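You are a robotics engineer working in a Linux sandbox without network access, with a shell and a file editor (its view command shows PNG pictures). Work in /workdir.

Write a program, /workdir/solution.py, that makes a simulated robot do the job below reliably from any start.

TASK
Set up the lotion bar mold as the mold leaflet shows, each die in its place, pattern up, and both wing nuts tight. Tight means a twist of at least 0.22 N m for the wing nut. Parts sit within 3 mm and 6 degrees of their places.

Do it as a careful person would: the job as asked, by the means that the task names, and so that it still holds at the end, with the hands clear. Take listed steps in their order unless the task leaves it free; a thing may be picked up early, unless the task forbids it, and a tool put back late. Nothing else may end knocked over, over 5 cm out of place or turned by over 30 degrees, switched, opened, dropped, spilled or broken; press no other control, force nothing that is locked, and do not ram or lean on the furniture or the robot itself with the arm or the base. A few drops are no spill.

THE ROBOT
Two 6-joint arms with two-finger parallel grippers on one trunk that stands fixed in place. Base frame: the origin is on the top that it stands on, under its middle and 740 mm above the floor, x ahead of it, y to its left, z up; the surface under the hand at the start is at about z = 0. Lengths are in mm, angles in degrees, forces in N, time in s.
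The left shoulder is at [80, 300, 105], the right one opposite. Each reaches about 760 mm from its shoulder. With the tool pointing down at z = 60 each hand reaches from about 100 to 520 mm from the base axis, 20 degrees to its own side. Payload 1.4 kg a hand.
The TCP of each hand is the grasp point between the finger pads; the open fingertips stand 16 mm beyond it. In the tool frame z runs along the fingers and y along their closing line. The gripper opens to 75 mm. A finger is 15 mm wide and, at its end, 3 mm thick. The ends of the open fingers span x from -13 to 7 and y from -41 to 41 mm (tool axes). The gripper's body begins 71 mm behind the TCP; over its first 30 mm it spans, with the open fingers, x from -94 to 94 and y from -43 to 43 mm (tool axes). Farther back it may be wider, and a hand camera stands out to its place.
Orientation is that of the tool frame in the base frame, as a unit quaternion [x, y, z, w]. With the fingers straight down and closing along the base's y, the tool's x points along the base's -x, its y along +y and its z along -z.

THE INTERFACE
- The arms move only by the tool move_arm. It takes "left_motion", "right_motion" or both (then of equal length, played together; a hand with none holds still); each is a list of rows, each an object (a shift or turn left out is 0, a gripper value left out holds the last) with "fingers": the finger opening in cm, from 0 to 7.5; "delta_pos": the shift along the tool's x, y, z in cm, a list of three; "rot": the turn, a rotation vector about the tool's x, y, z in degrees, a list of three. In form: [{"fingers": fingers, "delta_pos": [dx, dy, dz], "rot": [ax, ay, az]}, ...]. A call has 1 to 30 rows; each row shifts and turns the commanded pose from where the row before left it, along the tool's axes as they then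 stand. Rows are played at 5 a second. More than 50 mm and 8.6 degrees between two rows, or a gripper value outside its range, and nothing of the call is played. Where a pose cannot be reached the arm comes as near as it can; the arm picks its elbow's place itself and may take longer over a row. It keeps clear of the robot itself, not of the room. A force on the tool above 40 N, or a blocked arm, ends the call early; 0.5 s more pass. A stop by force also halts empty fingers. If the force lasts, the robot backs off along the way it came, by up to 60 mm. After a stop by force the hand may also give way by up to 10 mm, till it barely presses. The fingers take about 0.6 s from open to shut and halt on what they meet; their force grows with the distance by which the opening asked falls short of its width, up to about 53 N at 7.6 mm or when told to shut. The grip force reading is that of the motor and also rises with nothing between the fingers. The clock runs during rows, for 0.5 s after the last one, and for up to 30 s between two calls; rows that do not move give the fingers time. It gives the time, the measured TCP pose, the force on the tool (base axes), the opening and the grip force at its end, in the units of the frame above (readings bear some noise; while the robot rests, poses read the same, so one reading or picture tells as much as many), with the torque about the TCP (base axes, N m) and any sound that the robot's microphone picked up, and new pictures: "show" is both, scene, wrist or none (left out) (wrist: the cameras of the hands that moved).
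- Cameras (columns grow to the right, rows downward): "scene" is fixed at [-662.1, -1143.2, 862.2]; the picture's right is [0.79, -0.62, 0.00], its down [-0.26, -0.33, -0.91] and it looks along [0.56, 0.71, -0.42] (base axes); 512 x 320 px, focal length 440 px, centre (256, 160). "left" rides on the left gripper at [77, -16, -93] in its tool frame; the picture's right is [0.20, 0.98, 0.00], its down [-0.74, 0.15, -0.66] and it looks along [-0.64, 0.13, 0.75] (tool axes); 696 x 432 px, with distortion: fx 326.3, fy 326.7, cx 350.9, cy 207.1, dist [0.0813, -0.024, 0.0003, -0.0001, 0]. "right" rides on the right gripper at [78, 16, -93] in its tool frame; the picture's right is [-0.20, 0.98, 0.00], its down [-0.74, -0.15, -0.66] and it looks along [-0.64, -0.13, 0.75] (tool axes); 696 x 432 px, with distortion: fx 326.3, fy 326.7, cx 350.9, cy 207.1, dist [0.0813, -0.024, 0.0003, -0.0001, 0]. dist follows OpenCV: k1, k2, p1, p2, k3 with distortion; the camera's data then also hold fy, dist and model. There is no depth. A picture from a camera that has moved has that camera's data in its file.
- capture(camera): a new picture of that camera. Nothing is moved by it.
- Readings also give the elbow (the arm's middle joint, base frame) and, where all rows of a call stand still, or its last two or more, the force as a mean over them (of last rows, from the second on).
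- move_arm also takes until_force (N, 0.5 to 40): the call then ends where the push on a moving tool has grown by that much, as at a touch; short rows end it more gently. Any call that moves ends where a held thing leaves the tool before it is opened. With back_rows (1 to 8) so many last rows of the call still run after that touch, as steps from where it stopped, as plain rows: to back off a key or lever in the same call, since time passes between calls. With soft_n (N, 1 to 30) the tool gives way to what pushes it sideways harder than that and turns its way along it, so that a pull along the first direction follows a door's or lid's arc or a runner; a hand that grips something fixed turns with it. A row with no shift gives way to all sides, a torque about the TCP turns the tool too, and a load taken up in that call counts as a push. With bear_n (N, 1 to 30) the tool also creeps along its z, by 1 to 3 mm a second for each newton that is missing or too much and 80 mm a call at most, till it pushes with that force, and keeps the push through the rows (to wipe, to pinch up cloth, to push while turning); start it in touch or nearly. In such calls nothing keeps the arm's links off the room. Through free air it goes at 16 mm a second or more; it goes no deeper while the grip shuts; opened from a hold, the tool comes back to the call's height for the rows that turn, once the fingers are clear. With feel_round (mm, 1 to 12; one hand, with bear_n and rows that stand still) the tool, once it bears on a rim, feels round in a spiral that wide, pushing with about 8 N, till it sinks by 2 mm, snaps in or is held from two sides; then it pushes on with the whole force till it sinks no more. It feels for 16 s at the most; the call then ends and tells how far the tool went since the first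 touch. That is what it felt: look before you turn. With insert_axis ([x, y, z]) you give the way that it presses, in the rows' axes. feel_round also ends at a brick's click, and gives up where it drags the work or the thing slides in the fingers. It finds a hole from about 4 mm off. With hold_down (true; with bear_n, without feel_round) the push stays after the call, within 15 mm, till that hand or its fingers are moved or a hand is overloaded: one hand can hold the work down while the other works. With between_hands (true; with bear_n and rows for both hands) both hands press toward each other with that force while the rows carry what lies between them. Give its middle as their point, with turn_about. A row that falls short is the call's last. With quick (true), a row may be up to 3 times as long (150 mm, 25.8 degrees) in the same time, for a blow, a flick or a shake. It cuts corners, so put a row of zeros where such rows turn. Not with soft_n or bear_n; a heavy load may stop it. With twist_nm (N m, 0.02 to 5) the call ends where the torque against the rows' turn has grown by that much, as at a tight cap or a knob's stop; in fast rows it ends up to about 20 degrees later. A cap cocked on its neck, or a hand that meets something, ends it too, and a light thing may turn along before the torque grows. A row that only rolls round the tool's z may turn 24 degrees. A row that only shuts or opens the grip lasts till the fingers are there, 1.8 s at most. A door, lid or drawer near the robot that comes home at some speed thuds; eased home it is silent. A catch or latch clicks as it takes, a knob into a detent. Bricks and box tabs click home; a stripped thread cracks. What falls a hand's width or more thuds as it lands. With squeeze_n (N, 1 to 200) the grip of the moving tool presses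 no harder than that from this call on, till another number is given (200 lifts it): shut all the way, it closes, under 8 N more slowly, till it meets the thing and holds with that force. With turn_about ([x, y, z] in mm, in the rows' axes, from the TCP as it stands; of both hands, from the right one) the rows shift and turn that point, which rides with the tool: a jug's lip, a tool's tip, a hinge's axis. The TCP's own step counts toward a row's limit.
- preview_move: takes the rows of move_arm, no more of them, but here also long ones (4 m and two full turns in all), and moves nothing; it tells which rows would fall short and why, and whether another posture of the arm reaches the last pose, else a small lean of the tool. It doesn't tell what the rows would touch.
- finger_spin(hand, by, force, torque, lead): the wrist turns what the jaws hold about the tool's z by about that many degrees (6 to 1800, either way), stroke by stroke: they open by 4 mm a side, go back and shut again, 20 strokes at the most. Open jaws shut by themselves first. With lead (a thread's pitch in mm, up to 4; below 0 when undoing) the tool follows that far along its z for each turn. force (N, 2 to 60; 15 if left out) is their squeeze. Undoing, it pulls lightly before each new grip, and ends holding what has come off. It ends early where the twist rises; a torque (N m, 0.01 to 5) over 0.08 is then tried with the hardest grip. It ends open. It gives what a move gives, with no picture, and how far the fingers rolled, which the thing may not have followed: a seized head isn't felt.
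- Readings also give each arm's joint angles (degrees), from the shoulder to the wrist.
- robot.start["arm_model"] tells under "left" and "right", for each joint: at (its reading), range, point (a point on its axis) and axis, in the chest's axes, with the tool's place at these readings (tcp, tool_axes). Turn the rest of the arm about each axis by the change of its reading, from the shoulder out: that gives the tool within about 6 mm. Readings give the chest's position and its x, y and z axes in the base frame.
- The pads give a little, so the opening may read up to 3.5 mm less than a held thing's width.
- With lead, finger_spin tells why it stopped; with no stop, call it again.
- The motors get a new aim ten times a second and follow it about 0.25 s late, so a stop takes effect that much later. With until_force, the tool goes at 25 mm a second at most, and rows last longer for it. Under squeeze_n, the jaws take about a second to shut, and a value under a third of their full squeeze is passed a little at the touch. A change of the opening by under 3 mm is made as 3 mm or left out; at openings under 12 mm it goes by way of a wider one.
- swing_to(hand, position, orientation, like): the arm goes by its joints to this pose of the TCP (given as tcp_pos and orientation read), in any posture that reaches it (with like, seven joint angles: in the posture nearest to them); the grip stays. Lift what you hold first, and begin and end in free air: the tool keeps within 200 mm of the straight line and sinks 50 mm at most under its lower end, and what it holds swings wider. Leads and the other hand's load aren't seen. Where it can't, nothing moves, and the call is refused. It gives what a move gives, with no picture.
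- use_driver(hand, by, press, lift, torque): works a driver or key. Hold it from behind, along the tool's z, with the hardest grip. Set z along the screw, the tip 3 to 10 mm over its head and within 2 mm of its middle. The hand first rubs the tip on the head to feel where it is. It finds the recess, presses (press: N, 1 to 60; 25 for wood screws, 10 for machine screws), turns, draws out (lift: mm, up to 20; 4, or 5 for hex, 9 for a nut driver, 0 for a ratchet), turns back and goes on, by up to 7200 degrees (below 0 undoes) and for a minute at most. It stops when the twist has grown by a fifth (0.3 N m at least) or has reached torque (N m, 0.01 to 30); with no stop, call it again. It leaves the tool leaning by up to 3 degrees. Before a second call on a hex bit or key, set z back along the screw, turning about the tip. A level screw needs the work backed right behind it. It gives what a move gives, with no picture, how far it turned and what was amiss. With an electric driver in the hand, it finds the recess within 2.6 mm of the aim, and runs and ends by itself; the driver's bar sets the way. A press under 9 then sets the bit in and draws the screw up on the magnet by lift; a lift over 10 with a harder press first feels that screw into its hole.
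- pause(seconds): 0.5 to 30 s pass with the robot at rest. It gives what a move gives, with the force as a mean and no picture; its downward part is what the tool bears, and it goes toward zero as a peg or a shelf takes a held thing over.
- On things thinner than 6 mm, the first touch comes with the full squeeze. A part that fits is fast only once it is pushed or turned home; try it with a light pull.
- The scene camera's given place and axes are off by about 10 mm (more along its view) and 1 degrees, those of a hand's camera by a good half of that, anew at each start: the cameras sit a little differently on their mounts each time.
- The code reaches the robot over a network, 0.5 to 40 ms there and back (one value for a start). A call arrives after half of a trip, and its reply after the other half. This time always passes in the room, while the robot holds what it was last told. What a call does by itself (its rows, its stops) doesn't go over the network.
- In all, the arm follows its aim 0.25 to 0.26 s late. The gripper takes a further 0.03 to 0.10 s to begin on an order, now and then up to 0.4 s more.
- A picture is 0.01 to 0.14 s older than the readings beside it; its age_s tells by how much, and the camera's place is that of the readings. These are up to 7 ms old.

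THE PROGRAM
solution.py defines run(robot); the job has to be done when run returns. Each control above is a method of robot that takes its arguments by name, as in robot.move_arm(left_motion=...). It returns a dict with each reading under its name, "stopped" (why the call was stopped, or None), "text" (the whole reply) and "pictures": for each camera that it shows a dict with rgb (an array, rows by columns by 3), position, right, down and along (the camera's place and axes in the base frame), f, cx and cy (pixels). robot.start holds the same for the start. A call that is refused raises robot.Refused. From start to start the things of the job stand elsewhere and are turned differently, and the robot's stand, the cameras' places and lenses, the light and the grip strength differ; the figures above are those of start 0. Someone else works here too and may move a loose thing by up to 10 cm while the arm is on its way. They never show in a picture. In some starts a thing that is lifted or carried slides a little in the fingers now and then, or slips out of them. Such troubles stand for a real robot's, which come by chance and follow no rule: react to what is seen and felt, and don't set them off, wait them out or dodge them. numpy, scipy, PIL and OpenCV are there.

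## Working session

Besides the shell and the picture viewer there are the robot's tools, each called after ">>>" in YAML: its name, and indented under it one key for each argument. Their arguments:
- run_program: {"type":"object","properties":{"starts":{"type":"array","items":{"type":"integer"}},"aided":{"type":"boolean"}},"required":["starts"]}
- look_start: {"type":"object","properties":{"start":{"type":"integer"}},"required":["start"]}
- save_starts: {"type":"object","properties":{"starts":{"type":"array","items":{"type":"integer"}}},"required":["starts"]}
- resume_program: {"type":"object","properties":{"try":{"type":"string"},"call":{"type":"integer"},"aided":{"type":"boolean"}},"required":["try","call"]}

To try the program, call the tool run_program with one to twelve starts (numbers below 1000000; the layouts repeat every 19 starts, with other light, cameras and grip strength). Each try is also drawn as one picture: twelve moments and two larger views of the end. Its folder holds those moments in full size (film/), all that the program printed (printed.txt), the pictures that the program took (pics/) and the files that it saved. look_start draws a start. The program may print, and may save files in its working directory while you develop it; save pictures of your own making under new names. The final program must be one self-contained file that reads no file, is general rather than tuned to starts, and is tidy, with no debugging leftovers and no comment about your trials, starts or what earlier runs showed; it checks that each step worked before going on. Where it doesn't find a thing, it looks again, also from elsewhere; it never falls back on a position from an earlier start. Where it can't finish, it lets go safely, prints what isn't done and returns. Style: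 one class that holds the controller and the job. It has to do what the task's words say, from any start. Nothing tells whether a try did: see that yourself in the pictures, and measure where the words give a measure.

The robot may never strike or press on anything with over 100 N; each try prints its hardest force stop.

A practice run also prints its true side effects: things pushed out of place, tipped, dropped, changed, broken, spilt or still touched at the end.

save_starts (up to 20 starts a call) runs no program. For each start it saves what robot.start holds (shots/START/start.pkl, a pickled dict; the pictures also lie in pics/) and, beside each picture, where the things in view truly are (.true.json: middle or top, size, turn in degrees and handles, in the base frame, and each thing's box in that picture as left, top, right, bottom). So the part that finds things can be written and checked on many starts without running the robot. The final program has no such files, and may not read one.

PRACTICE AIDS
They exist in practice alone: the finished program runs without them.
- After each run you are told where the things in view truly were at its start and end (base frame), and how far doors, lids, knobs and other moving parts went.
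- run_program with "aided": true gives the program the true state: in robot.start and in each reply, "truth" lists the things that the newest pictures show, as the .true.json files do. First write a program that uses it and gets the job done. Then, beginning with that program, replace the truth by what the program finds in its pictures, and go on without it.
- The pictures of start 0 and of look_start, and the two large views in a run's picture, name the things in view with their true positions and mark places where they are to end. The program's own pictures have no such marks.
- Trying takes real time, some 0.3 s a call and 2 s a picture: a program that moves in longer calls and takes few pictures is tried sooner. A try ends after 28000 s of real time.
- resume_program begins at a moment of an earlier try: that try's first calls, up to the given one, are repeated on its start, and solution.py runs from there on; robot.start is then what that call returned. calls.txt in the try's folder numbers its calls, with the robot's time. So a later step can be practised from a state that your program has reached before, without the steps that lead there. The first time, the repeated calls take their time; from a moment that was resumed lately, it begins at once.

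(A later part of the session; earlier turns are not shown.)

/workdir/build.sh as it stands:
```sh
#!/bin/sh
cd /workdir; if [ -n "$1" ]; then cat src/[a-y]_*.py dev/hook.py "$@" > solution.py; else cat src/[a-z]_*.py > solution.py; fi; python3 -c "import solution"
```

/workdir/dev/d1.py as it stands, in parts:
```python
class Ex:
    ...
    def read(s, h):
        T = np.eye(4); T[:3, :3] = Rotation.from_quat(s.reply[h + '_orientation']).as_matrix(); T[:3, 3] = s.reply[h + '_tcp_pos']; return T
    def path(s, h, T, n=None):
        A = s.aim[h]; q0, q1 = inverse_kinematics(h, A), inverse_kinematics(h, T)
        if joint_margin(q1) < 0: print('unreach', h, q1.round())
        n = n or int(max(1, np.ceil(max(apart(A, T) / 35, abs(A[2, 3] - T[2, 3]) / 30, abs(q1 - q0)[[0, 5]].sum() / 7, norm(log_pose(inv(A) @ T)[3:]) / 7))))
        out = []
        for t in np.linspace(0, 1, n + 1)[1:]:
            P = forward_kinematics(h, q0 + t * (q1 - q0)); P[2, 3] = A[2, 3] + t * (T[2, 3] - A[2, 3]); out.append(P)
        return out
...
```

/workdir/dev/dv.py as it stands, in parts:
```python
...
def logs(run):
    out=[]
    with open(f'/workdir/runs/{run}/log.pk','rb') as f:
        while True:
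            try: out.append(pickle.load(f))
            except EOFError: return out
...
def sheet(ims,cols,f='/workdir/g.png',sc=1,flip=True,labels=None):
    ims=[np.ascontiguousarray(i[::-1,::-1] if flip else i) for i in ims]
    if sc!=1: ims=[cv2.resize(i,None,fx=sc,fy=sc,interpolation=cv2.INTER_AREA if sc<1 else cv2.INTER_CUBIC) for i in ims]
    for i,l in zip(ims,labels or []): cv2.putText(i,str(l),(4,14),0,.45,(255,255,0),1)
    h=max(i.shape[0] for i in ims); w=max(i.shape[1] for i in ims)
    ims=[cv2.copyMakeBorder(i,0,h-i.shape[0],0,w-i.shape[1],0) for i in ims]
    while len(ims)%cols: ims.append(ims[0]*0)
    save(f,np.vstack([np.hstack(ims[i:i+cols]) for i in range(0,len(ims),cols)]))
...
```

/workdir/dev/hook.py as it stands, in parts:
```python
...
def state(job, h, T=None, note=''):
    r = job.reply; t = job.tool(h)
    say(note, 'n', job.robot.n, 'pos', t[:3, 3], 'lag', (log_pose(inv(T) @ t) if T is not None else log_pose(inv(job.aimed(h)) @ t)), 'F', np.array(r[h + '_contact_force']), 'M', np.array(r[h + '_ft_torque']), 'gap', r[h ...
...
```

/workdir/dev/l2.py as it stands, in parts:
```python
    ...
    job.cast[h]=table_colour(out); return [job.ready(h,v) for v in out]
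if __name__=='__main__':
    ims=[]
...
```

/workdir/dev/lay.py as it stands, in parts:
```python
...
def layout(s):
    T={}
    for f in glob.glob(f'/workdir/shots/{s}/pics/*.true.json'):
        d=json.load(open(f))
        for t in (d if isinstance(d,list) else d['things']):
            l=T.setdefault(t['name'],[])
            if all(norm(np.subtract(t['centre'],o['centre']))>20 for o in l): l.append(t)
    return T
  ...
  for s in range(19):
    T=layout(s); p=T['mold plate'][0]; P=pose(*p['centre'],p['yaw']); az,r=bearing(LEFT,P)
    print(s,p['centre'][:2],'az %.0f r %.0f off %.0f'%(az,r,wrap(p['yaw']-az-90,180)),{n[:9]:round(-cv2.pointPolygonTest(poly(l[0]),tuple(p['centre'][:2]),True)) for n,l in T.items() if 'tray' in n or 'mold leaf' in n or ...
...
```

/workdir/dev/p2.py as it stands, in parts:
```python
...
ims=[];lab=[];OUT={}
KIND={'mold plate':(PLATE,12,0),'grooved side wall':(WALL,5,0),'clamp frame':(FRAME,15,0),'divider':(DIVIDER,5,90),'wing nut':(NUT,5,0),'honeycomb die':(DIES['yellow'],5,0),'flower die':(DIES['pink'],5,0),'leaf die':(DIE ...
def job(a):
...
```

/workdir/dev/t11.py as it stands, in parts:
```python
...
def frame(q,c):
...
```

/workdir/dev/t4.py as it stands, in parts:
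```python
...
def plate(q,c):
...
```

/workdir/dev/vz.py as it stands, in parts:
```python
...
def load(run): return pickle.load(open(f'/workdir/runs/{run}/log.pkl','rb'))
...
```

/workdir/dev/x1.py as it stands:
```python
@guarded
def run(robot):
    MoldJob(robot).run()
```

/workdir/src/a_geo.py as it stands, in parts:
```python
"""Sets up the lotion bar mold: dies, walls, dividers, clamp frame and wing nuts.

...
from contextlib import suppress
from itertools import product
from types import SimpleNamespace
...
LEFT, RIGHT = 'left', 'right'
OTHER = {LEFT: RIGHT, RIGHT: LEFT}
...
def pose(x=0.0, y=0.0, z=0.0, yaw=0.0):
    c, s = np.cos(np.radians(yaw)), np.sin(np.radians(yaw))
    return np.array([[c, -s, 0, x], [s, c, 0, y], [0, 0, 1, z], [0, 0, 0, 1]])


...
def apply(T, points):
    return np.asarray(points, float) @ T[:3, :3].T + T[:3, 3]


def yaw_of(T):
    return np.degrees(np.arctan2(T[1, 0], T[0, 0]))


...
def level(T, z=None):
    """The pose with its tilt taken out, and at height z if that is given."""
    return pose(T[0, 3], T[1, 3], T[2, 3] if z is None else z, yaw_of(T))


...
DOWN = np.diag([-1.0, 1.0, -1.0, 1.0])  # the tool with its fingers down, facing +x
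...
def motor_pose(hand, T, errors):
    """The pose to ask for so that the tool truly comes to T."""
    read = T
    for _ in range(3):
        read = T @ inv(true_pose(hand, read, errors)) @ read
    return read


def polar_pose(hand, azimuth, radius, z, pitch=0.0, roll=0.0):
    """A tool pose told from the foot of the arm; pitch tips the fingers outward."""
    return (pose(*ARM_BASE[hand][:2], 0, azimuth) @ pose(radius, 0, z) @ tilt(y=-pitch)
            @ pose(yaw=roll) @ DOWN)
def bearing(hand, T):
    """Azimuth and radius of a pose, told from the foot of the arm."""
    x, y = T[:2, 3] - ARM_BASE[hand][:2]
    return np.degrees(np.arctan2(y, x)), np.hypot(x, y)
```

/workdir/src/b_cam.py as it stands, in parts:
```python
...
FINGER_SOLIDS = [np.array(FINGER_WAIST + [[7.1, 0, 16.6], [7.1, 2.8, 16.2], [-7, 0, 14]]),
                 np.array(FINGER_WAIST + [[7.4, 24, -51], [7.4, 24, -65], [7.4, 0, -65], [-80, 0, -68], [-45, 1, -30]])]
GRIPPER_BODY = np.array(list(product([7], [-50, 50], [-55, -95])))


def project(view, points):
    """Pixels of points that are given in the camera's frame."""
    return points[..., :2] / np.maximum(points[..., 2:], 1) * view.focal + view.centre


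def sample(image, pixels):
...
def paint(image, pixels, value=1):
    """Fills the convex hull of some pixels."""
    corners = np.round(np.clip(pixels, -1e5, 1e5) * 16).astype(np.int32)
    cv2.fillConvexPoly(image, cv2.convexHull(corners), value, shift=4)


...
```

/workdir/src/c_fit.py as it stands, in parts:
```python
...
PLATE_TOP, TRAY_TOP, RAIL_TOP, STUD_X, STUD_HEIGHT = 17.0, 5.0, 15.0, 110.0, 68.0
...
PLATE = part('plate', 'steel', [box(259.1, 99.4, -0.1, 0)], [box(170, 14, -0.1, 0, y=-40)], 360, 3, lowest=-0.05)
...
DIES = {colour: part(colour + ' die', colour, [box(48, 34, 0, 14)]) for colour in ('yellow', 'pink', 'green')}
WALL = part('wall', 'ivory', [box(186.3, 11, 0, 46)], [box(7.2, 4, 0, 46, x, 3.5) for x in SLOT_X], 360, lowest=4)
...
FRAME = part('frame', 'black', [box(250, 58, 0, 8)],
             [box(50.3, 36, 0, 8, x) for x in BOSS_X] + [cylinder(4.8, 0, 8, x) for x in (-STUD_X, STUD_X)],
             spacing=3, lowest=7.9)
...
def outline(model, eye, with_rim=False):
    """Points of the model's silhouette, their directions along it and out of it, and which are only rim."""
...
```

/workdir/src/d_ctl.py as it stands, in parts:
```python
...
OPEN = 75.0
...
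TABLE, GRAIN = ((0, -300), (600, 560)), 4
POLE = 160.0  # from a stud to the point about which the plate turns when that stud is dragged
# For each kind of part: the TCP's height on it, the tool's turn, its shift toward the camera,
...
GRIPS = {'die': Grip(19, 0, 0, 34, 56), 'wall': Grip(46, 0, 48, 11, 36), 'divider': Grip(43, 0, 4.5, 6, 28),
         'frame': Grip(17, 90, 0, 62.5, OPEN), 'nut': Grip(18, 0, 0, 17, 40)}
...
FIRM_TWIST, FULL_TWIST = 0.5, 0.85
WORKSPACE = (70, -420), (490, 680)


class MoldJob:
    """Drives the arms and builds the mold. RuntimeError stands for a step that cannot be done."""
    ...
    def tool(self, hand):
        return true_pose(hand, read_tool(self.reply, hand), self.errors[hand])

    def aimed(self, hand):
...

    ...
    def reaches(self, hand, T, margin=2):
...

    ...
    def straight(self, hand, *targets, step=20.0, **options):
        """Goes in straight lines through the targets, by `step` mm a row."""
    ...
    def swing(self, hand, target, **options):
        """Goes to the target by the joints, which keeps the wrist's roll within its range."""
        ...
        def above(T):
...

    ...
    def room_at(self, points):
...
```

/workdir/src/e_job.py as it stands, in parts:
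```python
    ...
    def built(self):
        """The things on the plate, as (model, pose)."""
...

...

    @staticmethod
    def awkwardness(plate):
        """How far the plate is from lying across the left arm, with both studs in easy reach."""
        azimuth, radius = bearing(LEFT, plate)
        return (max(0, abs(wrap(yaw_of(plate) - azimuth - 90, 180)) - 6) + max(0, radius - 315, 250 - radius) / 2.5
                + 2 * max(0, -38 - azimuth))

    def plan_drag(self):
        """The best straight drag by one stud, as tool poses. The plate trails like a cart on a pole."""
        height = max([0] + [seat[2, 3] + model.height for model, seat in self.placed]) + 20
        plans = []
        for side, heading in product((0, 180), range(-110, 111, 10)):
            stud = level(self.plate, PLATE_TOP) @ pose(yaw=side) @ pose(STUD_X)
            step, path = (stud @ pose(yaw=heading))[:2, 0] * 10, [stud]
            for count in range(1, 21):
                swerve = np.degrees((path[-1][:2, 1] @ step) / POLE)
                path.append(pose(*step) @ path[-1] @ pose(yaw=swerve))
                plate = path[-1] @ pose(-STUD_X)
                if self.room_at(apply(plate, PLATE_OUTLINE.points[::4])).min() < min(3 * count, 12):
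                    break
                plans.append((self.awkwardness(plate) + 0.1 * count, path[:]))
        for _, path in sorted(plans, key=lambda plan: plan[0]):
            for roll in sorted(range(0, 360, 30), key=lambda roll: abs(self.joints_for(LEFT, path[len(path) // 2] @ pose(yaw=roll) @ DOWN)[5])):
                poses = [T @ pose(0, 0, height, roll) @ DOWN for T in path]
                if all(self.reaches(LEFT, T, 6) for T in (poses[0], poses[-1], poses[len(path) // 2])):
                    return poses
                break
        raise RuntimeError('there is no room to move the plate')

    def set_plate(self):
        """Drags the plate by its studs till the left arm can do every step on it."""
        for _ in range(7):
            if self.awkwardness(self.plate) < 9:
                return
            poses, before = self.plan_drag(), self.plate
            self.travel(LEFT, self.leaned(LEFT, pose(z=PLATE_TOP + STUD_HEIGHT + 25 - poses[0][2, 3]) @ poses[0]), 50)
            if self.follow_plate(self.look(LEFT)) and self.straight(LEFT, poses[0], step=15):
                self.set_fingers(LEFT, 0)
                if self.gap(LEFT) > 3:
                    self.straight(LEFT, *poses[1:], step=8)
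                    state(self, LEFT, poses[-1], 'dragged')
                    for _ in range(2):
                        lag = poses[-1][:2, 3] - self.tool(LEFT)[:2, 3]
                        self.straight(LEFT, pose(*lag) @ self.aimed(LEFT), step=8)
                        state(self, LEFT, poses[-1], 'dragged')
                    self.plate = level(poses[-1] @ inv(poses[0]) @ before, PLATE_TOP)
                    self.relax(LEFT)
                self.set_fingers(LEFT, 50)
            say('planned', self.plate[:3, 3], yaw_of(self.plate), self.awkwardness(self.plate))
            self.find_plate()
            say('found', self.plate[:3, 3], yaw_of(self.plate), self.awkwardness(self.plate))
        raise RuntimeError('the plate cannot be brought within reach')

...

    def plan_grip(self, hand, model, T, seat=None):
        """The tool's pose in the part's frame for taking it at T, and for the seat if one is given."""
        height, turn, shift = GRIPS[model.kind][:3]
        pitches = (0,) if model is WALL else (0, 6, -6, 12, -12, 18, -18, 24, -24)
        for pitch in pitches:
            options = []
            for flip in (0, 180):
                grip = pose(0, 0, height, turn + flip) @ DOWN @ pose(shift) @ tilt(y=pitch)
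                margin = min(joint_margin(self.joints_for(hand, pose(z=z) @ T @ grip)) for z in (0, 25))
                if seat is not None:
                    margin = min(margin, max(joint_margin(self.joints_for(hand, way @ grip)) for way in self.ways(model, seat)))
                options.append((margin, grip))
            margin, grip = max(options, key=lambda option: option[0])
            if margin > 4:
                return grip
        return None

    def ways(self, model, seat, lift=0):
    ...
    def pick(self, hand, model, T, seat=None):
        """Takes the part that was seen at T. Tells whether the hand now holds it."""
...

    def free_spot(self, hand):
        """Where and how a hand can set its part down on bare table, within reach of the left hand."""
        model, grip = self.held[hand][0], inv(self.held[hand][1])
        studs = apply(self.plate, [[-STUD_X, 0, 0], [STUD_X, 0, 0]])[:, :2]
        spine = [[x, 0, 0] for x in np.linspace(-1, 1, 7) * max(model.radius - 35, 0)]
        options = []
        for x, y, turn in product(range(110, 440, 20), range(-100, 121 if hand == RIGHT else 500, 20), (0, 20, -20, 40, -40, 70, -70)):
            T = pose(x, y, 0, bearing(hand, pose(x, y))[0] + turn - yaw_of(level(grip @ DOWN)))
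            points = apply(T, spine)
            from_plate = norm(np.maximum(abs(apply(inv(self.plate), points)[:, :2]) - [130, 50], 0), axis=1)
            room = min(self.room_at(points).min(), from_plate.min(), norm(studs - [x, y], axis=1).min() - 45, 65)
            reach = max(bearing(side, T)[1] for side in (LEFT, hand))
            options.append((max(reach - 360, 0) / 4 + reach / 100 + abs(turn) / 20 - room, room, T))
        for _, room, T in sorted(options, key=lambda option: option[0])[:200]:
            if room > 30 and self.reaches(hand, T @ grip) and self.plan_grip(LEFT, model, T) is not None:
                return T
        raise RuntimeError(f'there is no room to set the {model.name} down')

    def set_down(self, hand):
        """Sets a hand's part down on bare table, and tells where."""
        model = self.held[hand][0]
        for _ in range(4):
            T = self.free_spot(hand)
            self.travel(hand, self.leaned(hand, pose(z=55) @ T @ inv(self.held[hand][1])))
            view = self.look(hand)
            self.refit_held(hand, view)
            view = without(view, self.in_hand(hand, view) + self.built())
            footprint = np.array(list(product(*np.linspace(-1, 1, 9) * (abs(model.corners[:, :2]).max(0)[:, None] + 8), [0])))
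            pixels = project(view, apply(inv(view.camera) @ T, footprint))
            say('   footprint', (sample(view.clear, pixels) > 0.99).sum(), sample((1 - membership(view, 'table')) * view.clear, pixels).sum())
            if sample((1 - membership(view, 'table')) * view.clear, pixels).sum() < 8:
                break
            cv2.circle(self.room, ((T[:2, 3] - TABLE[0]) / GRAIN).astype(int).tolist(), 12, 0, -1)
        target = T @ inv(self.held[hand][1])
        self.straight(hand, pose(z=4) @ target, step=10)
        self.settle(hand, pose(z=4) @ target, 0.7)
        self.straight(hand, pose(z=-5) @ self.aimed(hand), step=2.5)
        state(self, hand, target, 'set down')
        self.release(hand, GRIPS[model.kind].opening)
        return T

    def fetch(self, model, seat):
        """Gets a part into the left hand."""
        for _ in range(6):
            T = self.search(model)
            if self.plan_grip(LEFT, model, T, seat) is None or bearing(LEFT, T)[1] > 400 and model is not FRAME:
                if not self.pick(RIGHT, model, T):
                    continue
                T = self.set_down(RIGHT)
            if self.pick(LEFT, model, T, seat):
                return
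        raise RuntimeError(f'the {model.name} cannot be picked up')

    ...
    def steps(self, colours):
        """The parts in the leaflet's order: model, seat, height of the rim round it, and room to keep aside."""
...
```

View /workdir/start0/pics/000_scene.png

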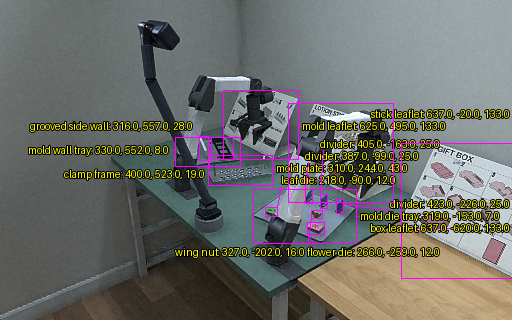

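```bash
cd /workdir/dev && cat > q.py <<'E'
from rp import *
L=logs('031_start19')
last=None;P=[]
for d in L:
    for t in d.get('truth',[]):
        if 'plate' in t['name']:
            c=(tuple(t['centre']),t['yaw'])
            if c!=last: print(d['n'],d['call'],d.get('time'),c); last=c; P.append((d['n'],pose(*t['centre'],t['yaw'])))
for (n,A),(m,B) in zip(P,P[1:]):
    s=max((-110,110),key=lambda x:norm(apply(A,[x,0,0])-apply(B,[x,0,0])))
    v=(apply(B,[s,0,0])-apply(A,[s,0,0]))[:2]; d=norm(v)
    if d<20: continue
    f=lambda T:np.arccos(np.sign(s)*T[:2,0]@v/d)
    print(n,m,d,np.degrees([f(A),f(B)]),'pole',-d/np.log(np.tan(f(B)/2)/np.tan(f(A)/2)))
print([t for t in L[0]['truth'] if 'leaf' in t['name'] or 'tray' in t['name']])
E
python3 q.py; cat mk.py | head -20; grep -l dragged ../runs/*/dev.txt
```

```text
0 start 0.0 ((310.0, 244.0, 43.0), -21.0)
68 move_arm 113.7 ((309.0, 244.0, 43.0), -21.0)
69 move_arm 120.3 ((304.0, 170.0, 43.0), 16.0)
70 move_arm 122.8 ((296.0, 148.0, 44.0), 26.0)
71 move_arm 123.7 ((296.0, 144.0, 46.0), 28.0)
72 move_arm 124.5 ((297.0, 143.0, 47.0), 28.0)
73 move_arm 125.6 ((297.0, 143.0, 46.0), 28.0)
74 move_arm 126.7 ((295.0, 147.0, 43.0), 28.0)
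82 move_arm 136.2 ((294.0, 146.0, 43.0), 28.0)
83 move_arm 139.2 ((296.0, 119.0, 43.0), 40.0)
84 move_arm 140.1 ((297.0, 114.0, 43.0), 42.0)
85 move_arm 140.8 ((297.0, 113.0, 43.0), 42.0)
68 69 143.96553901729047 [107.8  70.8] pole 219.009798285741
69 70 39.91667398524727 [72.38 62.38] pole 210.75108237828317
82 83 48.402094652167 [79.88 67.88] pole 221.5405160257114
[{'name': 'leaf die', 'centre': [218.0, -90.0, 12.0], 'size': [48.0, 34.0, 14.0], 'yaw': -74.0, 'tilt': 0, 'foot_top_z': [5.0, 19.0]}, {'name': 'mold die tray', 'centre': [319.0, -153.0, 7.0], 'size': [290.0, 270.0, 13.0], 'yaw': -74.0, 'tilt': 0, 'foot_top_z': [0.0, 13.0]}, {'name': 'mold wall tray', 'centre': [330.0, 552.0, 8.0], 'size': [290.0, 270.0, 15.0], 'yaw': -112.0, 'tilt': 0, 'foot_top_z': [0.0, 15.0]}, {'name': 'mold leaflet', 'centre': [625.0, 495.0, 133.0], 'size': [420.0, 193.0, 265.0], 'yaw': -90.0, 'tilt': 0, 'foot_top_z': [0.0, 265.0]}, {'name': 'stick leaflet', 'centre': [637.0, -20.0, 133.0], 'size': [420.0, 193.0, 265.0], 'yaw': -90.0, 'tilt': 0, 'foot_top_z': [0.0, 265.0]}, {'name': 'box leaflet', 'centre': [637.0, -620.0, 133.0], 'size': [420.0, 193.0, 265.0], 'yaw': -90.0, 'tilt': 0, 'foot_top_z': [0.0, 265.0]}]
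import glob
exec(''.join(open(f).read() for f in sorted(glob.glob('/workdir/src/[a-c]_*.py'))))
from dv import *
def reported_poses(d,h):
    T=read_tool(d,h); return T,(inv(T)@read_camera(d['pictures'][h]) if h in d['pictures'] else None)
def truth_of(L):
    T={}
    for d in L:
        for t in d.get('truth',[]):
            l=T.setdefault(t['name'],[])
            if all(norm(np.subtract(t['centre'],o['centre']))>20 for o in l): l.append(t)
    return T
def views_of(run,h,tags=None):
    L=logs(run); st=dec(L[0]); v=develop(st['pictures'][h]); M,q=fit_mount(v,reported_poses(st,h)[1],75); V=[]
    for d in L:
        if h in d['pictures'] and (tags is None or d['tag'] in tags):
            d=dec(d); v=develop(d['pictures'][h]); mask_gripper(v,M,d[h+'_finger_gap']); v.read=reported_poses(d,h)[0]; v.mount=M; v.camera=v.read@M; v.tag=d['tag']; v.n=d['n']; v.hand=h; v.gap=d[h+'_finger_gap']; V.append(v)
    c=table_colour(V[:5])
    for v in V: v.colours=log_colours(v)-c.astype(np.float32)
    return V,truth_of(L),c
../runs/013_start21/dev.txt
../runs/014_start19/dev.txt
../runs/031_start19/dev.txt
```

```bash
cd /workdir && python3 - <<'E'
import re
def sub(f,a,b,n=1):
    s=open(f).read(); assert s.count(a)>=1,(f,a); assert n is None or s.count(a)==n,(f,a,s.count(a)); open(f,'w').write(s.replace(a,b))
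sub('src/d_ctl.py','POLE = 160.0 ','POLE = 215.0 ')
sub('src/d_ctl.py','''WORKSPACE = (70, -420), (490, 680)
''','''WORKSPACE = (30, -420), (490, 680)
POST_RADIUS = 50.0  # the robot's own post stands at the origin
''')
sub('src/b_cam.py','''GRIPPER_BODY = np.array(list(product([7], [-50, 50], [-55, -95])))
''','''GRIPPER_BODY = np.array(list(product([7], [-50, 50], [-55, -95])))


def gripper_points(gap):
    """Points all over the fingers and the underside of the gripper's body, in the tool frame."""
    fingers = np.vstack([np.linspace(a, b, 12) for solid in FINGER_SOLIDS for a, b in combinations(solid, 2)]) + [0, gap / 2, 0]
    return np.vstack([fingers, fingers * [1, -1, 1], list(product(np.linspace(-94, 94, 24), np.linspace(-43, 43, 12), [-71]))])
''')
sub('src/a_geo.py','from itertools import product','from itertools import combinations, product')
sub('src/d_ctl.py','''        for _ in range(3):
            here = self.aimed(hand)
            done = here[2, 3] > height - 3 or self.straight(hand, above(here), step=25)
            done = done and self.swing(hand, above(target), fingers=fingers)
            if done and (target[2, 3] >= height or self.straight(hand, target, step=25)):
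                return
        raise RuntimeError(f'the {hand} hand is blocked on its way')
''','''        for _ in range(2):
            here = self.aimed(hand)
            done = here[2, 3] > height - 3 or self.straight(hand, above(here), step=25)
            if done and self.swing(hand, above(target), fingers=fingers):
                if target[2, 3] >= height or self.straight(hand, target, step=25):
                    return
                break
            height = max(height, self.aimed(hand)[2, 3]) + 40
        raise RuntimeError(f'the {hand} hand is blocked on its way')
''')
sub('src/e_job.py','''                    for _ in range(2):
                        lag = poses[-1][:2, 3] - self.tool(LEFT)[:2, 3]
                        self.straight(LEFT, pose(*lag) @ self.aimed(LEFT), step=8)
                        state(self, LEFT, poses[-1], 'dragged')
''','''                    lag = poses[-1][:3, 3] - self.tool(LEFT)[:3, 3]
                    self.straight(LEFT, pose(*lag) @ self.aimed(LEFT), step=8)
                    state(self, LEFT, poses[-1], 'dragged')
''')
sub('src/e_job.py','''    def plan_grip(self, hand, model, T, seat=None):''','''    def is_clear(self, T, gap):
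        """Whether a gripper at this pose keeps off the robot's post and the mold."""
        points = apply(T, gripper_points(gap))
        for model, place in self.built() + [(PLATE, self.plate)]:
            local = apply(inv(place), points)
            for solid in model.solids:
                low, high = solid.corners.min(0) - [4, 4, 99], solid.corners.max(0) + [4, 4, 0]
                if ((local > low) & (local < high)).all(1).any():
                    return False
        return norm(points[:, :2], axis=1).min() > POST_RADIUS

    def plan_grip(self, hand, model, T, seat=None):''')
sub('src/e_job.py','''        height, turn, shift = GRIPS[model.kind][:3]
        pitches = (0,) if model is WALL else (0, 6, -6, 12, -12, 18, -18, 24, -24)
        for pitch in pitches:
            options = []
''','''        height, turn, shift, _, opening = GRIPS[model.kind]
        steepest = 30 if seat is None or model is FRAME else 0 if model is WALL else 12
        for pitch in sorted(range(-steepest, steepest + 1, 6), key=abs):
            options = []
''')
sub('src/e_job.py','''                options.append((margin, grip))
            margin, grip = max(options, key=lambda option: option[0])
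            if margin > 4:
                return grip
        return None
''','''                options.append((margin, grip))
            for margin, grip in sorted(options, key=lambda option: -option[0]):
                if margin > 4 and self.is_clear(T @ grip, opening):
                    return grip
        return None
''')
sub('src/e_job.py','''        studs = apply(self.plate, [[-STUD_X, 0, 0], [STUD_X, 0, 0]])[:, :2]
''','')
sub('src/e_job.py','''        for x, y, turn in product(range(110, 440, 20), range(-100, 121 if hand == RIGHT else 500, 20), (0, 20, -20, 40, -40, 70, -70)):''',
'''        for x, y, turn in product(range(120, 440, 15), range(-100, 121 if hand == RIGHT else 500, 15), (0, 20, -20, 40, -40, 70, -70)):''')
sub('src/e_job.py','''            room = min(self.room_at(points).min(), from_plate.min(), norm(studs - [x, y], axis=1).min() - 45, 65)
            reach = max(bearing(side, T)[1] for side in (LEFT, hand))
            options.append((max(reach - 360, 0) / 4 + reach / 100 + abs(turn) / 20 - room, room, T))
        for _, room, T in sorted(options, key=lambda option: option[0])[:200]:
            if room > 30 and self.reaches(hand, T @ grip) and self.plan_grip(LEFT, model, T) is not None:
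                return T
''','''            room = min(self.room_at(points).min(), from_plate.min(), 65)
            reach = max(bearing(side, T)[1] for side in (LEFT, hand))
            if room > 32 and reach < 400:
                options.append((max(reach - 360, 0) / 4 + max(210 - np.hypot(x, y), 0) / 3 + reach / 100 + abs(turn) / 20 - room, T))
        for _, T in sorted(options, key=lambda option: option[0]):
            if (self.reaches(hand, T @ grip, 4) and self.is_clear(T @ grip, OPEN)
                    and self.plan_grip(LEFT, model, T, seat) is not None):
                return T
''')
sub('src/e_job.py','def free_spot(self, hand):','def free_spot(self, hand, seat):')
sub('src/e_job.py','def set_down(self, hand):','def set_down(self, hand, seat=None):')
sub('src/e_job.py','T = self.free_spot(hand)','T = self.free_spot(hand, seat)')
sub('src/e_job.py','''            if self.plan_grip(LEFT, model, T, seat) is None or bearing(LEFT, T)[1] > 400 and model is not FRAME:
                if not self.pick(RIGHT, model, T):
                    continue
                T = self.set_down(RIGHT)
''','''            if self.plan_grip(LEFT, model, T, seat) is None or bearing(LEFT, T)[1] > 400 and model not in (WALL, FRAME):
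                hands = [hand for hand in (RIGHT, LEFT) if self.plan_grip(hand, model, T) is not None]
                if not hands:
                    raise RuntimeError(f'the {model.name} lies where no hand can grip it')
                if not self.pick(hands[0], model, T):
                    continue
                T = self.set_down(hands[0], seat)
''')
E
cat > dev/s1.py <<'E'
# offline: drag plans and handover spots on the true layouts
from rp import *
import json,time
def layout(s):
    T={}
    for f in glob.glob(f'/workdir/shots/{s}/pics/*.true.json'):
        d=json.load(open(f))
        for t in (d if isinstance(d,list) else d['things']):
            l=T.setdefault(t['name'],[])
            if all(norm(np.subtract(t['centre'],o['centre']))>20 for o in l): l.append(t)
    return T
def poly(t): return apply(pose(*t['centre'],t['yaw']),np.array([[-1,-1,0],[1,-1,0],[1,1,0],[-1,1,0]])*np.array(t['size'])/2)[:,:2].astype(np.float32)
def mock(s):
    T=layout(s); p=T['mold plate'][0]
    job=MoldJob.__new__(MoldJob); job.errors={h:np.zeros(17) for h in OTHER}; job.plate=pose(*p['centre'][:2],17,p['yaw']); job.placed=[]; job.held={h:None for h in OTHER}
    free=np.ones((215,150),np.uint8)
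    for n,l in T.items():
        if 'tray' in n or 'leaflet' in n: paint(free,(poly(l[0])-TABLE[0])/GRAIN,0)
    for c,r in (((0,0),45),((60,300),60),((60,-300),60)): cv2.circle(free,np.int32((np.array(c)-TABLE[0])/GRAIN).tolist(),r//4,0,-1)
    job.room=cv2.distanceTransform(np.pad(free,1),cv2.DIST_L2,5)[1:-1,1:-1]*GRAIN
    return job,T
if __name__=='__main__':
  ims=[]
  for s in range(19):
    job,T=mock(s); n=0
    im=np.full((250,150,3),255,np.uint8); f=lambda q:np.int32(np.c_[q[:,0]/4+5,(620-q[:,1])/4])
    for nm,l in T.items():
        for t in l: cv2.polylines(im,[f(poly(t))],True,(255,170,170) if 'plate' in nm else (0,0,0))
    while job.awkwardness(job.plate)>=9 and n<7:
        P=job.plan_drag(); job.plate=level(P[-1]@inv(P[0])@job.plate,17); n+=1
    cv2.polylines(im,[f(apply(job.plate,PLATE.corners[:4]))],True,(255,0,0))
    out=[];t0=time.time()
    for m,seat,*_ in job.steps(DIES):
        if m not in(WALL,FRAME):
            g=GRIPS[m.kind]; job.held[RIGHT]=m,inv(pose(0,0,g.height,g.turn)@DOWN@pose(g.shift))
            try: S=job.free_spot(RIGHT,seat); out.append(S[:2,3].astype(int).tolist()); cv2.polylines(im,[f(apply(S,m.corners[:4]))],True,(0,0,255))
            except RuntimeError: out.append(None)
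        else:
            out.append([job.plan_grip(LEFT,m,pose(*t['centre'][:2],t['foot_top_z'][0],t['yaw']+k),seat) is not None for nm,l in T.items() for t in l for k in (0,180) if nm in('grooved side wall','clamp frame') and m.name in nm].count(False))
        job.placed.append((m,seat))
    print(s,n,job.plate[:2,3].round(),round(yaw_of(job.plate)),np.round(bearing(LEFT,job.plate)),round(job.awkwardness(job.plate)),out[0],out[3:6],out[9:11],None in out,round(time.time()-t0))
    cv2.putText(im,str(s),(3,12),0,.4,(0,128,0)); cv2.circle(im,(5,155),11,(0,0,0)); ims.append(im)
  sheet(ims,7,flip=False)
E
cd dev; rm -f ../g.png; python3 s1.py
```

```text
0 2 [297. 122.] 47 [-37. 297.] 0 [120, 20] [0, 0, [120, 20]] [0, [120, 20]] False 1
1 0 [293. 201.] 55 [-23. 253.] 6 [120, 65] [0, 0, [120, 65]] [0, [120, 65]] False 1
2 2 [268. 142.] -132 [-37. 261.] 0 [300, 5] [0, 0, [300, 5]] [0, [300, 5]] False 1
3 1 [299. 159.] 45 [-31. 277.] 8 [210, -25] [0, 0, [210, -25]] [0, [210, -25]] False 1
4 1 [298. 167.] -129 [-29. 273.] 4 [210, -10] [0, 0, [210, -10]] [0, [210, -10]] False 1
5 0 [314.  98.] 47 [-38. 325.] 5 [150, -10] [0, 0, [150, -10]] [0, [150, -10]] False 1
6 1 [252. 164.] 48 [-35. 235.] 7 [255, -10] [0, 0, [255, -10]] [0, [255, -10]] False 1
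7 1 [337. 157.] -113 [-27. 311.] 0 [210, -10] [0, 0, [210, -10]] [0, [210, -10]] False 1
8 1 [286. 123.] -134 [-38. 287.] 0 [165, -40] [0, 0, [165, -40]] [0, [165, -40]] False 1
9 2 [295. 126.] 48 [-37. 292.] 0 [120, 20] [0, 0, [120, 20]] [0, [120, 20]] False 1
10 1 [336. 155.] 57 [-28. 312.] 0 [165, 35] [0, 0, [210, 20]] [0, [165, 35]] False 1
11 1 [310. 105.] -141 [-38. 317.] 8 [180, -55] [0, 0, [180, -55]] [0, [180, -55]] False 1
12 2 [329. 200.] -114 [-20. 287.] 0 [165, 50] [0, 0, [165, 50]] [0, [165, 50]] False 1
13 2 [326. 137.] -118 [-32. 312.] 0 [195, -10] [0, 0, [195, -10]] [0, [195, -10]] False 1
14 1 [286. 154.] -127 [-33. 269.] 0 [165, -10] [0, 0, [165, 5]] [0, [165, -10]] False 1
15 1 [286. 168.] -135 [-30. 262.] 8 [195, -25] [0, 0, [195, -25]] [0, [195, -25]] False 1
16 2 [304. 122.] -132 [-36. 302.] 0 [195, -40] [0, 0, [195, -40]] [0, [195, -40]] False 1
17 1 [282. 194.] -103 [-26. 246.] 8 [135, 80] [0, 0, [135, 80]] [0, [135, 80]] False 1
18 2 [307. 113.] -136 [-37. 310.] 3 [135, -10] [0, 0, [135, -10]] [0, [135, -10]] False 1
```

View /workdir/g.png

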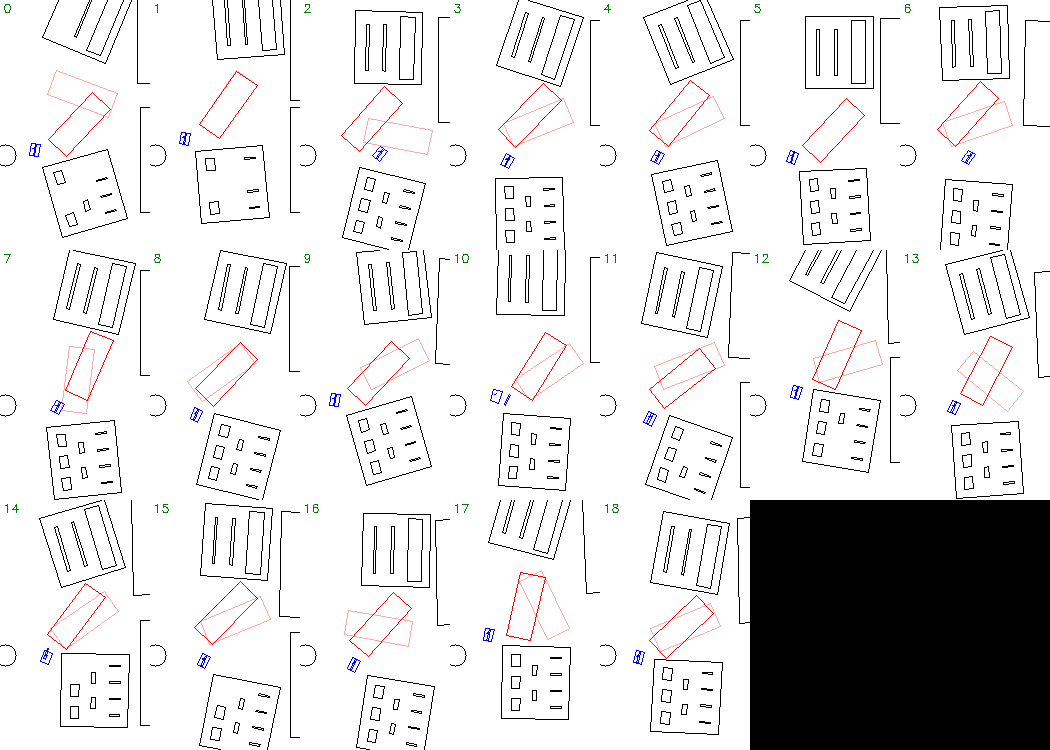

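```bash
cd /workdir && cat > dev/sub.py <<'E'
def sub(f,a,b,n=1):
    f='/workdir/src/'+f; s=open(f).read(); assert s.count(a)>=1,(f,a); assert n is None or s.count(a)==n,(f,a,s.count(a)); open(f,'w').write(s.replace(a,b))
E
cd dev && python3 - <<'E'
from sub import sub
sub('e_job.py','''                plans.append((self.awkwardness(plate) + 0.1 * count, path[:]))
''','''                crowding = max(0, 100 - self.off_plate(plate, [HANDOVER])) / 5
                plans.append((self.awkwardness(plate) + crowding + 0.1 * count, path[:]))
''')
sub('e_job.py','''    def plan_drag(self):''','''    @staticmethod
    def off_plate(plate, points):
        """How far the nearest of the points is from the plate's outline."""
        return norm(np.maximum(abs(apply(inv(plate), points)) - PLATE.corners.max(0), 0)[:, :2], axis=1).min()

    def plan_drag(self):''')
sub('e_job.py','''            from_plate = norm(np.maximum(abs(apply(inv(self.plate), points)[:, :2]) - [130, 50], 0), axis=1)
            room = min(self.room_at(points).min(), from_plate.min(), 65)
''','''            room = min(self.room_at(points).min(), self.off_plate(self.plate, points), 60)
''')
sub('e_job.py','max(210 - np.hypot(x, y), 0) / 3','max(210 - np.hypot(x, y), 0) / 2.5')
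sub('d_ctl.py','''POST_RADIUS = 50.0 ''','''HANDOVER = (190, 10, 0)  # about here both hands reach the table with ease
POST_RADIUS = 50.0 ''')
E
python3 s1.py
```

```text
0 2 [297. 122.] 47 [-37. 297.] 0 [150, 5] [0, 0, [150, 5]] [0, [150, 5]] False 1
1 0 [293. 201.] 55 [-23. 253.] 6 [180, 65] [0, 0, [180, 65]] [0, [135, 80]] False 1
2 3 [319. 111.] -133 [-36. 321.] 3 [165, -10] [0, 0, [180, -10]] [0, [165, -25]] False 1
3 1 [299. 159.] 45 [-31. 277.] 8 [210, -25] [0, 0, [210, -25]] [0, [210, -25]] False 1
4 1 [298. 167.] -129 [-29. 273.] 4 [210, -10] [0, 0, [210, -10]] [0, [210, -10]] False 1
5 0 [314.  98.] 47 [-38. 325.] 5 [150, -10] [0, 0, [150, -10]] [0, [150, -10]] False 1
6 1 [271. 164.] 43 [-33. 251.] 8 [210, -25] [0, 0, [210, -25]] [0, [210, -25]] False 1
7 1 [337. 157.] -113 [-27. 311.] 0 [210, 5] [0, 0, [210, 5]] [0, [210, 5]] False 1
8 1 [268. 169.] -130 [-32. 246.] 3 [285, 20] [0, 0, [285, 20]] [0, [285, 20]] False 1
9 2 [339. 182.] 61 [-23. 303.] 0 [210, 35] [0, 0, [210, 35]] [0, [210, 35]] False 1
10 1 [354. 195.] 65 [-20. 312.] 0 [210, 35] [0, 0, [210, 35]] [0, [210, 35]] False 1
11 1 [319. 100.] -137 [-38. 327.] 8 [195, -40] [0, 0, [195, -40]] [0, [195, -40]] False 1
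12 2 [329. 200.] -114 [-20. 287.] 0 [165, 35] [0, 0, [165, 35]] [0, [165, 35]] False 1
13 2 [332. 140.] -115 [-30. 316.] 0 [210, -10] [0, 0, [210, -10]] [0, [210, -10]] False 1
14 1 [286. 154.] -127 [-33. 269.] 0 [165, -40] [0, 0, [165, -40]] [0, [165, -40]] False 1
15 1 [286. 168.] -135 [-30. 262.] 8 [210, -25] [0, 0, [210, -25]] [0, [210, -25]] False 1
16 2 [304. 122.] -132 [-36. 302.] 0 [195, -40] [0, 0, [195, -40]] [0, [195, -40]] False 1
17 1 [287. 196.] -101 [-25. 250.] 8 [150, 80] [0, 0, [150, 80]] [0, [150, 80]] False 1
18 2 [311. 116.] -136 [-36. 311.] 4 [135, -55] [0, 0, [135, -55]] [0, [135, -55]] False 1
```

```bash
cd /workdir/dev && python3 - <<'E'
from sub import sub
sub('e_job.py','''        for _ in range(7):
            if self.awkwardness(self.plate) < 9:
                return
''','''        for drags in range(8):
            if self.awkwardness(self.plate) < (20 if self.placed else max(9, 3 * drags)):
                return
''')
E
cd .. && ./build.sh dev/x1.py
```

```text
(no output)
```

>>> run_program:
  starts: [19,21,22,23]
  aided: true

```text
start 19: the program ran to its end; ended at 1296 s after 950 calls; force stops 0; side effects: none; picture: runs/032_start19/film.png
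truly, at the start (base frame, mm): mold plate middle [310.0, 244.0, 43.0], turned -21.0 degrees; honeycomb die middle [242.0, -175.0, 12.0], turned -74.0 degrees; flower die middle [266.0, -259.0, 12.0], turned -74.0 degrees; leaf die middle [218.0, -90.0, 12.0], turned -74.0 degrees; grooved side wall middle [251.0, 583.0, 28.0], turned -112.0 degrees; grooved side wall middle [316.0, 557.0, 28.0], turned -112.0 degrees; divider middle [369.0, -36.0, 25.0], turned -74.0 degrees; divider middle [387.0, -99.0, 25.0], turned -74.0 degrees; divider middle [405.0, -163.0, 25.0], turned -74.0 degrees; divider middle [423.0, -226.0, 25.0], turned -74.0 degrees; clamp frame middle [400.0, 523.0, 19.0], turned -112.0 degrees; mold die tray middle [319.0, -153.0, 7.0], turned -74.0 degrees; mold wall tray middle [330.0, 552.0, 8.0], turned -112.0 degrees; mold leaflet middle [625.0, 495.0, 133.0], turned -90.0 degrees; stick leaflet middle [637.0, -20.0, 133.0], turned -90.0 degrees; box leaflet middle [637.0, -620.0, 133.0], turned -90.0 degrees
truly, at the end (base frame, mm): mold plate middle [293.0, 218.0, 43.0], turned 59.0 degrees; grooved side wall middle [313.0, 206.0, 34.0], turned 59.0 degrees; grooved side wall middle [272.0, 230.0, 34.0], turned -121.0 degrees; divider middle [250.0, 146.0, 37.0], turned 59.0 degrees; clamp frame middle [137.0, 185.0, 4.0], turned -120.0 degrees; wing nut middle [300.0, -106.0, 16.0], turned -74.0 degrees; wing nut middle [327.0, -202.0, 16.0], turned -74.0 degrees; mold die tray middle [319.0, -153.0, 7.0], turned -74.0 degrees; mold wall tray middle [330.0, 552.0, 8.0], turned -112.0 degrees; mold leaflet middle [625.0, 495.0, 133.0], turned -90.0 degrees; stick leaflet middle [637.0, -20.0, 133.0], turned -90.0 degrees
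Not done: the frame cannot be picked up. Not in place: frame, wing nut, wing nut. The wing nuts are not tight.

start 21: the program ran to its end; ended at 523 s after 359 calls; force stops 0; side effects: none; picture: runs/032_start21/film.png
truly, at the start (base frame, mm): mold plate middle [371.0, 74.0, 43.0], turned 169.0 degrees; honeycomb die middle [238.0, -203.0, 12.0], turned -104.0 degrees; flower die middle [216.0, -288.0, 12.0], turned -104.0 degrees; leaf die middle [259.0, -118.0, 12.0], turned -104.0 degrees; grooved side wall middle [249.0, 430.0, 28.0], turned -91.0 degrees; grooved side wall middle [319.0, 429.0, 28.0], turned -91.0 degrees; divider middle [417.0, -147.0, 25.0], turned -104.0 degrees; divider middle [401.0, -211.0, 25.0], turned -104.0 degrees; divider middle [384.0, -275.0, 25.0], turned -104.0 degrees; divider middle [368.0, -339.0, 25.0], turned -104.0 degrees; clamp frame middle [409.0, 427.0, 19.0], turned -91.0 degrees; wing nut middle [323.0, -173.0, 16.0], turned -104.0 degrees; wing nut middle [298.0, -270.0, 16.0], turned -104.0 degrees; mold die tray middle [315.0, -223.0, 7.0], turned -104.0 degrees; mold wall tray middle [334.0, 429.0, 8.0], turned -91.0 degrees; mold leaflet middle [629.0, 339.0, 133.0], turned -90.0 degrees
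truly, at the end (base frame, mm): mold plate middle [350.0, 126.0, 43.0], turned 54.0 degrees; honeycomb die middle [324.0, 64.0, 26.0], turned -126.0 degrees; flower die middle [216.0, -288.0, 12.0], turned -104.0 degrees; leaf die middle [259.0, -118.0, 12.0], turned -104.0 degrees; grooved side wall middle [248.0, 432.0, 28.0], turned -92.0 degrees; grooved side wall middle [318.0, 430.0, 28.0], turned -92.0 degrees; divider middle [417.0, -147.0, 25.0], turned -104.0 degrees; divider middle [401.0, -211.0, 25.0], turned -104.0 degrees; divider middle [384.0, -275.0, 25.0], turned -104.0 degrees; divider middle [368.0, -339.0, 25.0], turned -104.0 degrees; clamp frame middle [409.0, 428.0, 19.0], turned -91.0 degrees; wing nut middle [323.0, -173.0, 16.0], turned -104.0 degrees; wing nut middle [298.0, -270.0, 16.0], turned -104.0 degrees; mold die tray middle [315.0, -223.0, 7.0], turned -104.0 degrees; mold wall tray middle [333.0, 430.0, 8.0], turned -92.0 degrees; mold leaflet middle [629.0, 339.0, 133.0], turned -90.0 degrees
Not done: no yellow die is to be found. Not in place: yellow die, pink die, green die, wall, wall, divider, divider, divider, divider, frame, wing nut, wing nut. The wing nuts are not tight.

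start 22: the program ran to its end; ended at 399 s after 285 calls; force stops 1, the hardest at 49 N; side effects: none; picture: runs/032_start22/film.png
truly, at the start (base frame, mm): mold plate middle [334.0, 129.0, 43.0], turned 22.0 degrees; honeycomb die middle [219.0, -239.0, 12.0], turned -89.0 degrees; flower die middle [221.0, -327.0, 12.0], turned -89.0 degrees; leaf die middle [217.0, -151.0, 12.0], turned -89.0 degrees; grooved side wall middle [260.0, 481.0, 28.0], turned -108.0 degrees; grooved side wall middle [326.0, 459.0, 28.0], turned -108.0 degrees; divider middle [377.0, -137.0, 25.0], turned -89.0 degrees; divider middle [378.0, -203.0, 25.0], turned -89.0 degrees; divider middle [380.0, -269.0, 25.0], turned -89.0 degrees; divider middle [381.0, -335.0, 25.0], turned -89.0 degrees; clamp frame middle [411.0, 431.0, 19.0], turned -108.0 degrees; wing nut middle [293.0, -187.0, 16.0], turned -89.0 degrees; wing nut middle [295.0, -287.0, 16.0], turned -89.0 degrees; mold die tray middle [299.0, -237.0, 7.0], turned -89.0 degrees; mold wall tray middle [340.0, 454.0, 8.0], turned -108.0 degrees; mold leaflet middle [637.0, 330.0, 133.0], turned -90.0 degrees
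truly, at the end (base frame, mm): mold plate middle [290.0, 169.0, 43.0], turned 51.0 degrees; honeycomb die middle [168.0, 274.0, 7.0], turned -10.0 degrees; flower die middle [221.0, -327.0, 12.0], turned -89.0 degrees; leaf die middle [217.0, -151.0, 12.0], turned -89.0 degrees; grooved side wall middle [259.0, 483.0, 28.0], turned -108.0 degrees; grooved side wall middle [325.0, 461.0, 28.0], turned -108.0 degrees; divider middle [377.0, -137.0, 25.0], turned -89.0 degrees; divider middle [378.0, -203.0, 25.0], turned -89.0 degrees; divider middle [380.0, -269.0, 25.0], turned -89.0 degrees; divider middle [381.0, -335.0, 25.0], turned -89.0 degrees; clamp frame middle [411.0, 432.0, 19.0], turned -108.0 degrees; wing nut middle [293.0, -187.0, 16.0], turned -89.0 degrees; wing nut middle [295.0, -287.0, 16.0], turned -89.0 degrees; mold die tray middle [299.0, -237.0, 7.0], turned -89.0 degrees; mold wall tray middle [340.0, 456.0, 8.0], turned -108.0 degrees; mold leaflet middle [637.0, 330.0, 133.0], turned -90.0 degrees
Not done: the left hand is blocked on its way. Not in place: yellow die, pink die, green die, wall, wall, divider, divider, divider, divider, frame, wing nut, wing nut. The wing nuts are not tight.

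start 23: the program ran to its end; ended at 665 s after 470 calls; force stops 1, the hardest at 48 N; side effects: none; picture: runs/032_start23/film.png
truly, at the start (base frame, mm): mold plate middle [338.0, 135.0, 43.0], turned -155.0 degrees; honeycomb die middle [270.0, -210.0, 12.0], turned -78.0 degrees; flower die middle [289.0, -296.0, 12.0], turned -78.0 degrees; leaf die middle [251.0, -124.0, 12.0], turned -78.0 degrees; grooved side wall middle [254.0, 434.0, 28.0], turned -68.0 degrees; grooved side wall middle [319.0, 460.0, 28.0], turned -68.0 degrees; divider middle [405.0, -79.0, 25.0], turned -78.0 degrees; divider middle [419.0, -143.0, 25.0], turned -78.0 degrees; divider middle [433.0, -208.0, 25.0], turned -78.0 degrees; divider middle [447.0, -272.0, 25.0], turned -78.0 degrees; clamp frame middle [403.0, 494.0, 19.0], turned -68.0 degrees; wing nut middle [332.0, -145.0, 16.0], turned -78.0 degrees; wing nut middle [354.0, -243.0, 16.0], turned -78.0 degrees; mold die tray middle [348.0, -193.0, 7.0], turned -78.0 degrees; mold wall tray middle [333.0, 466.0, 8.0], turned -68.0 degrees; mold leaflet middle [637.0, 330.0, 133.0], turned -90.0 degrees
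truly, at the end (base frame, mm): mold plate middle [316.0, 185.0, 43.0], turned -128.0 degrees; honeycomb die middle [351.0, 229.0, 24.0], turned 52.0 degrees; flower die middle [316.0, 185.0, 24.0], turned -128.0 degrees; leaf die middle [282.0, 141.0, 24.0], turned -127.0 degrees; grooved side wall middle [156.0, 231.0, 23.0], turned 104.0 degrees; grooved side wall middle [154.0, 232.0, 69.0], turned 106.0 degrees; divider middle [405.0, -79.0, 25.0], turned -78.0 degrees; divider middle [419.0, -143.0, 25.0], turned -78.0 degrees; divider middle [433.0, -208.0, 25.0], turned -78.0 degrees; divider middle [447.0, -272.0, 25.0], turned -78.0 degrees; clamp frame middle [403.0, 494.0, 19.0], turned -68.0 degrees; wing nut middle [332.0, -145.0, 16.0], turned -78.0 degrees; wing nut middle [354.0, -243.0, 16.0], turned -78.0 degrees; mold die tray middle [348.0, -193.0, 7.0], turned -78.0 degrees; mold wall tray middle [333.0, 466.0, 8.0], turned -68.0 degrees; mold leaflet middle [637.0, 330.0, 133.0], turned -90.0 degrees
Not done: no wall is to be found. Not in place: wall, wall, divider, divider, divider, divider, frame, wing nut, wing nut. The wing nuts are not tight.
```

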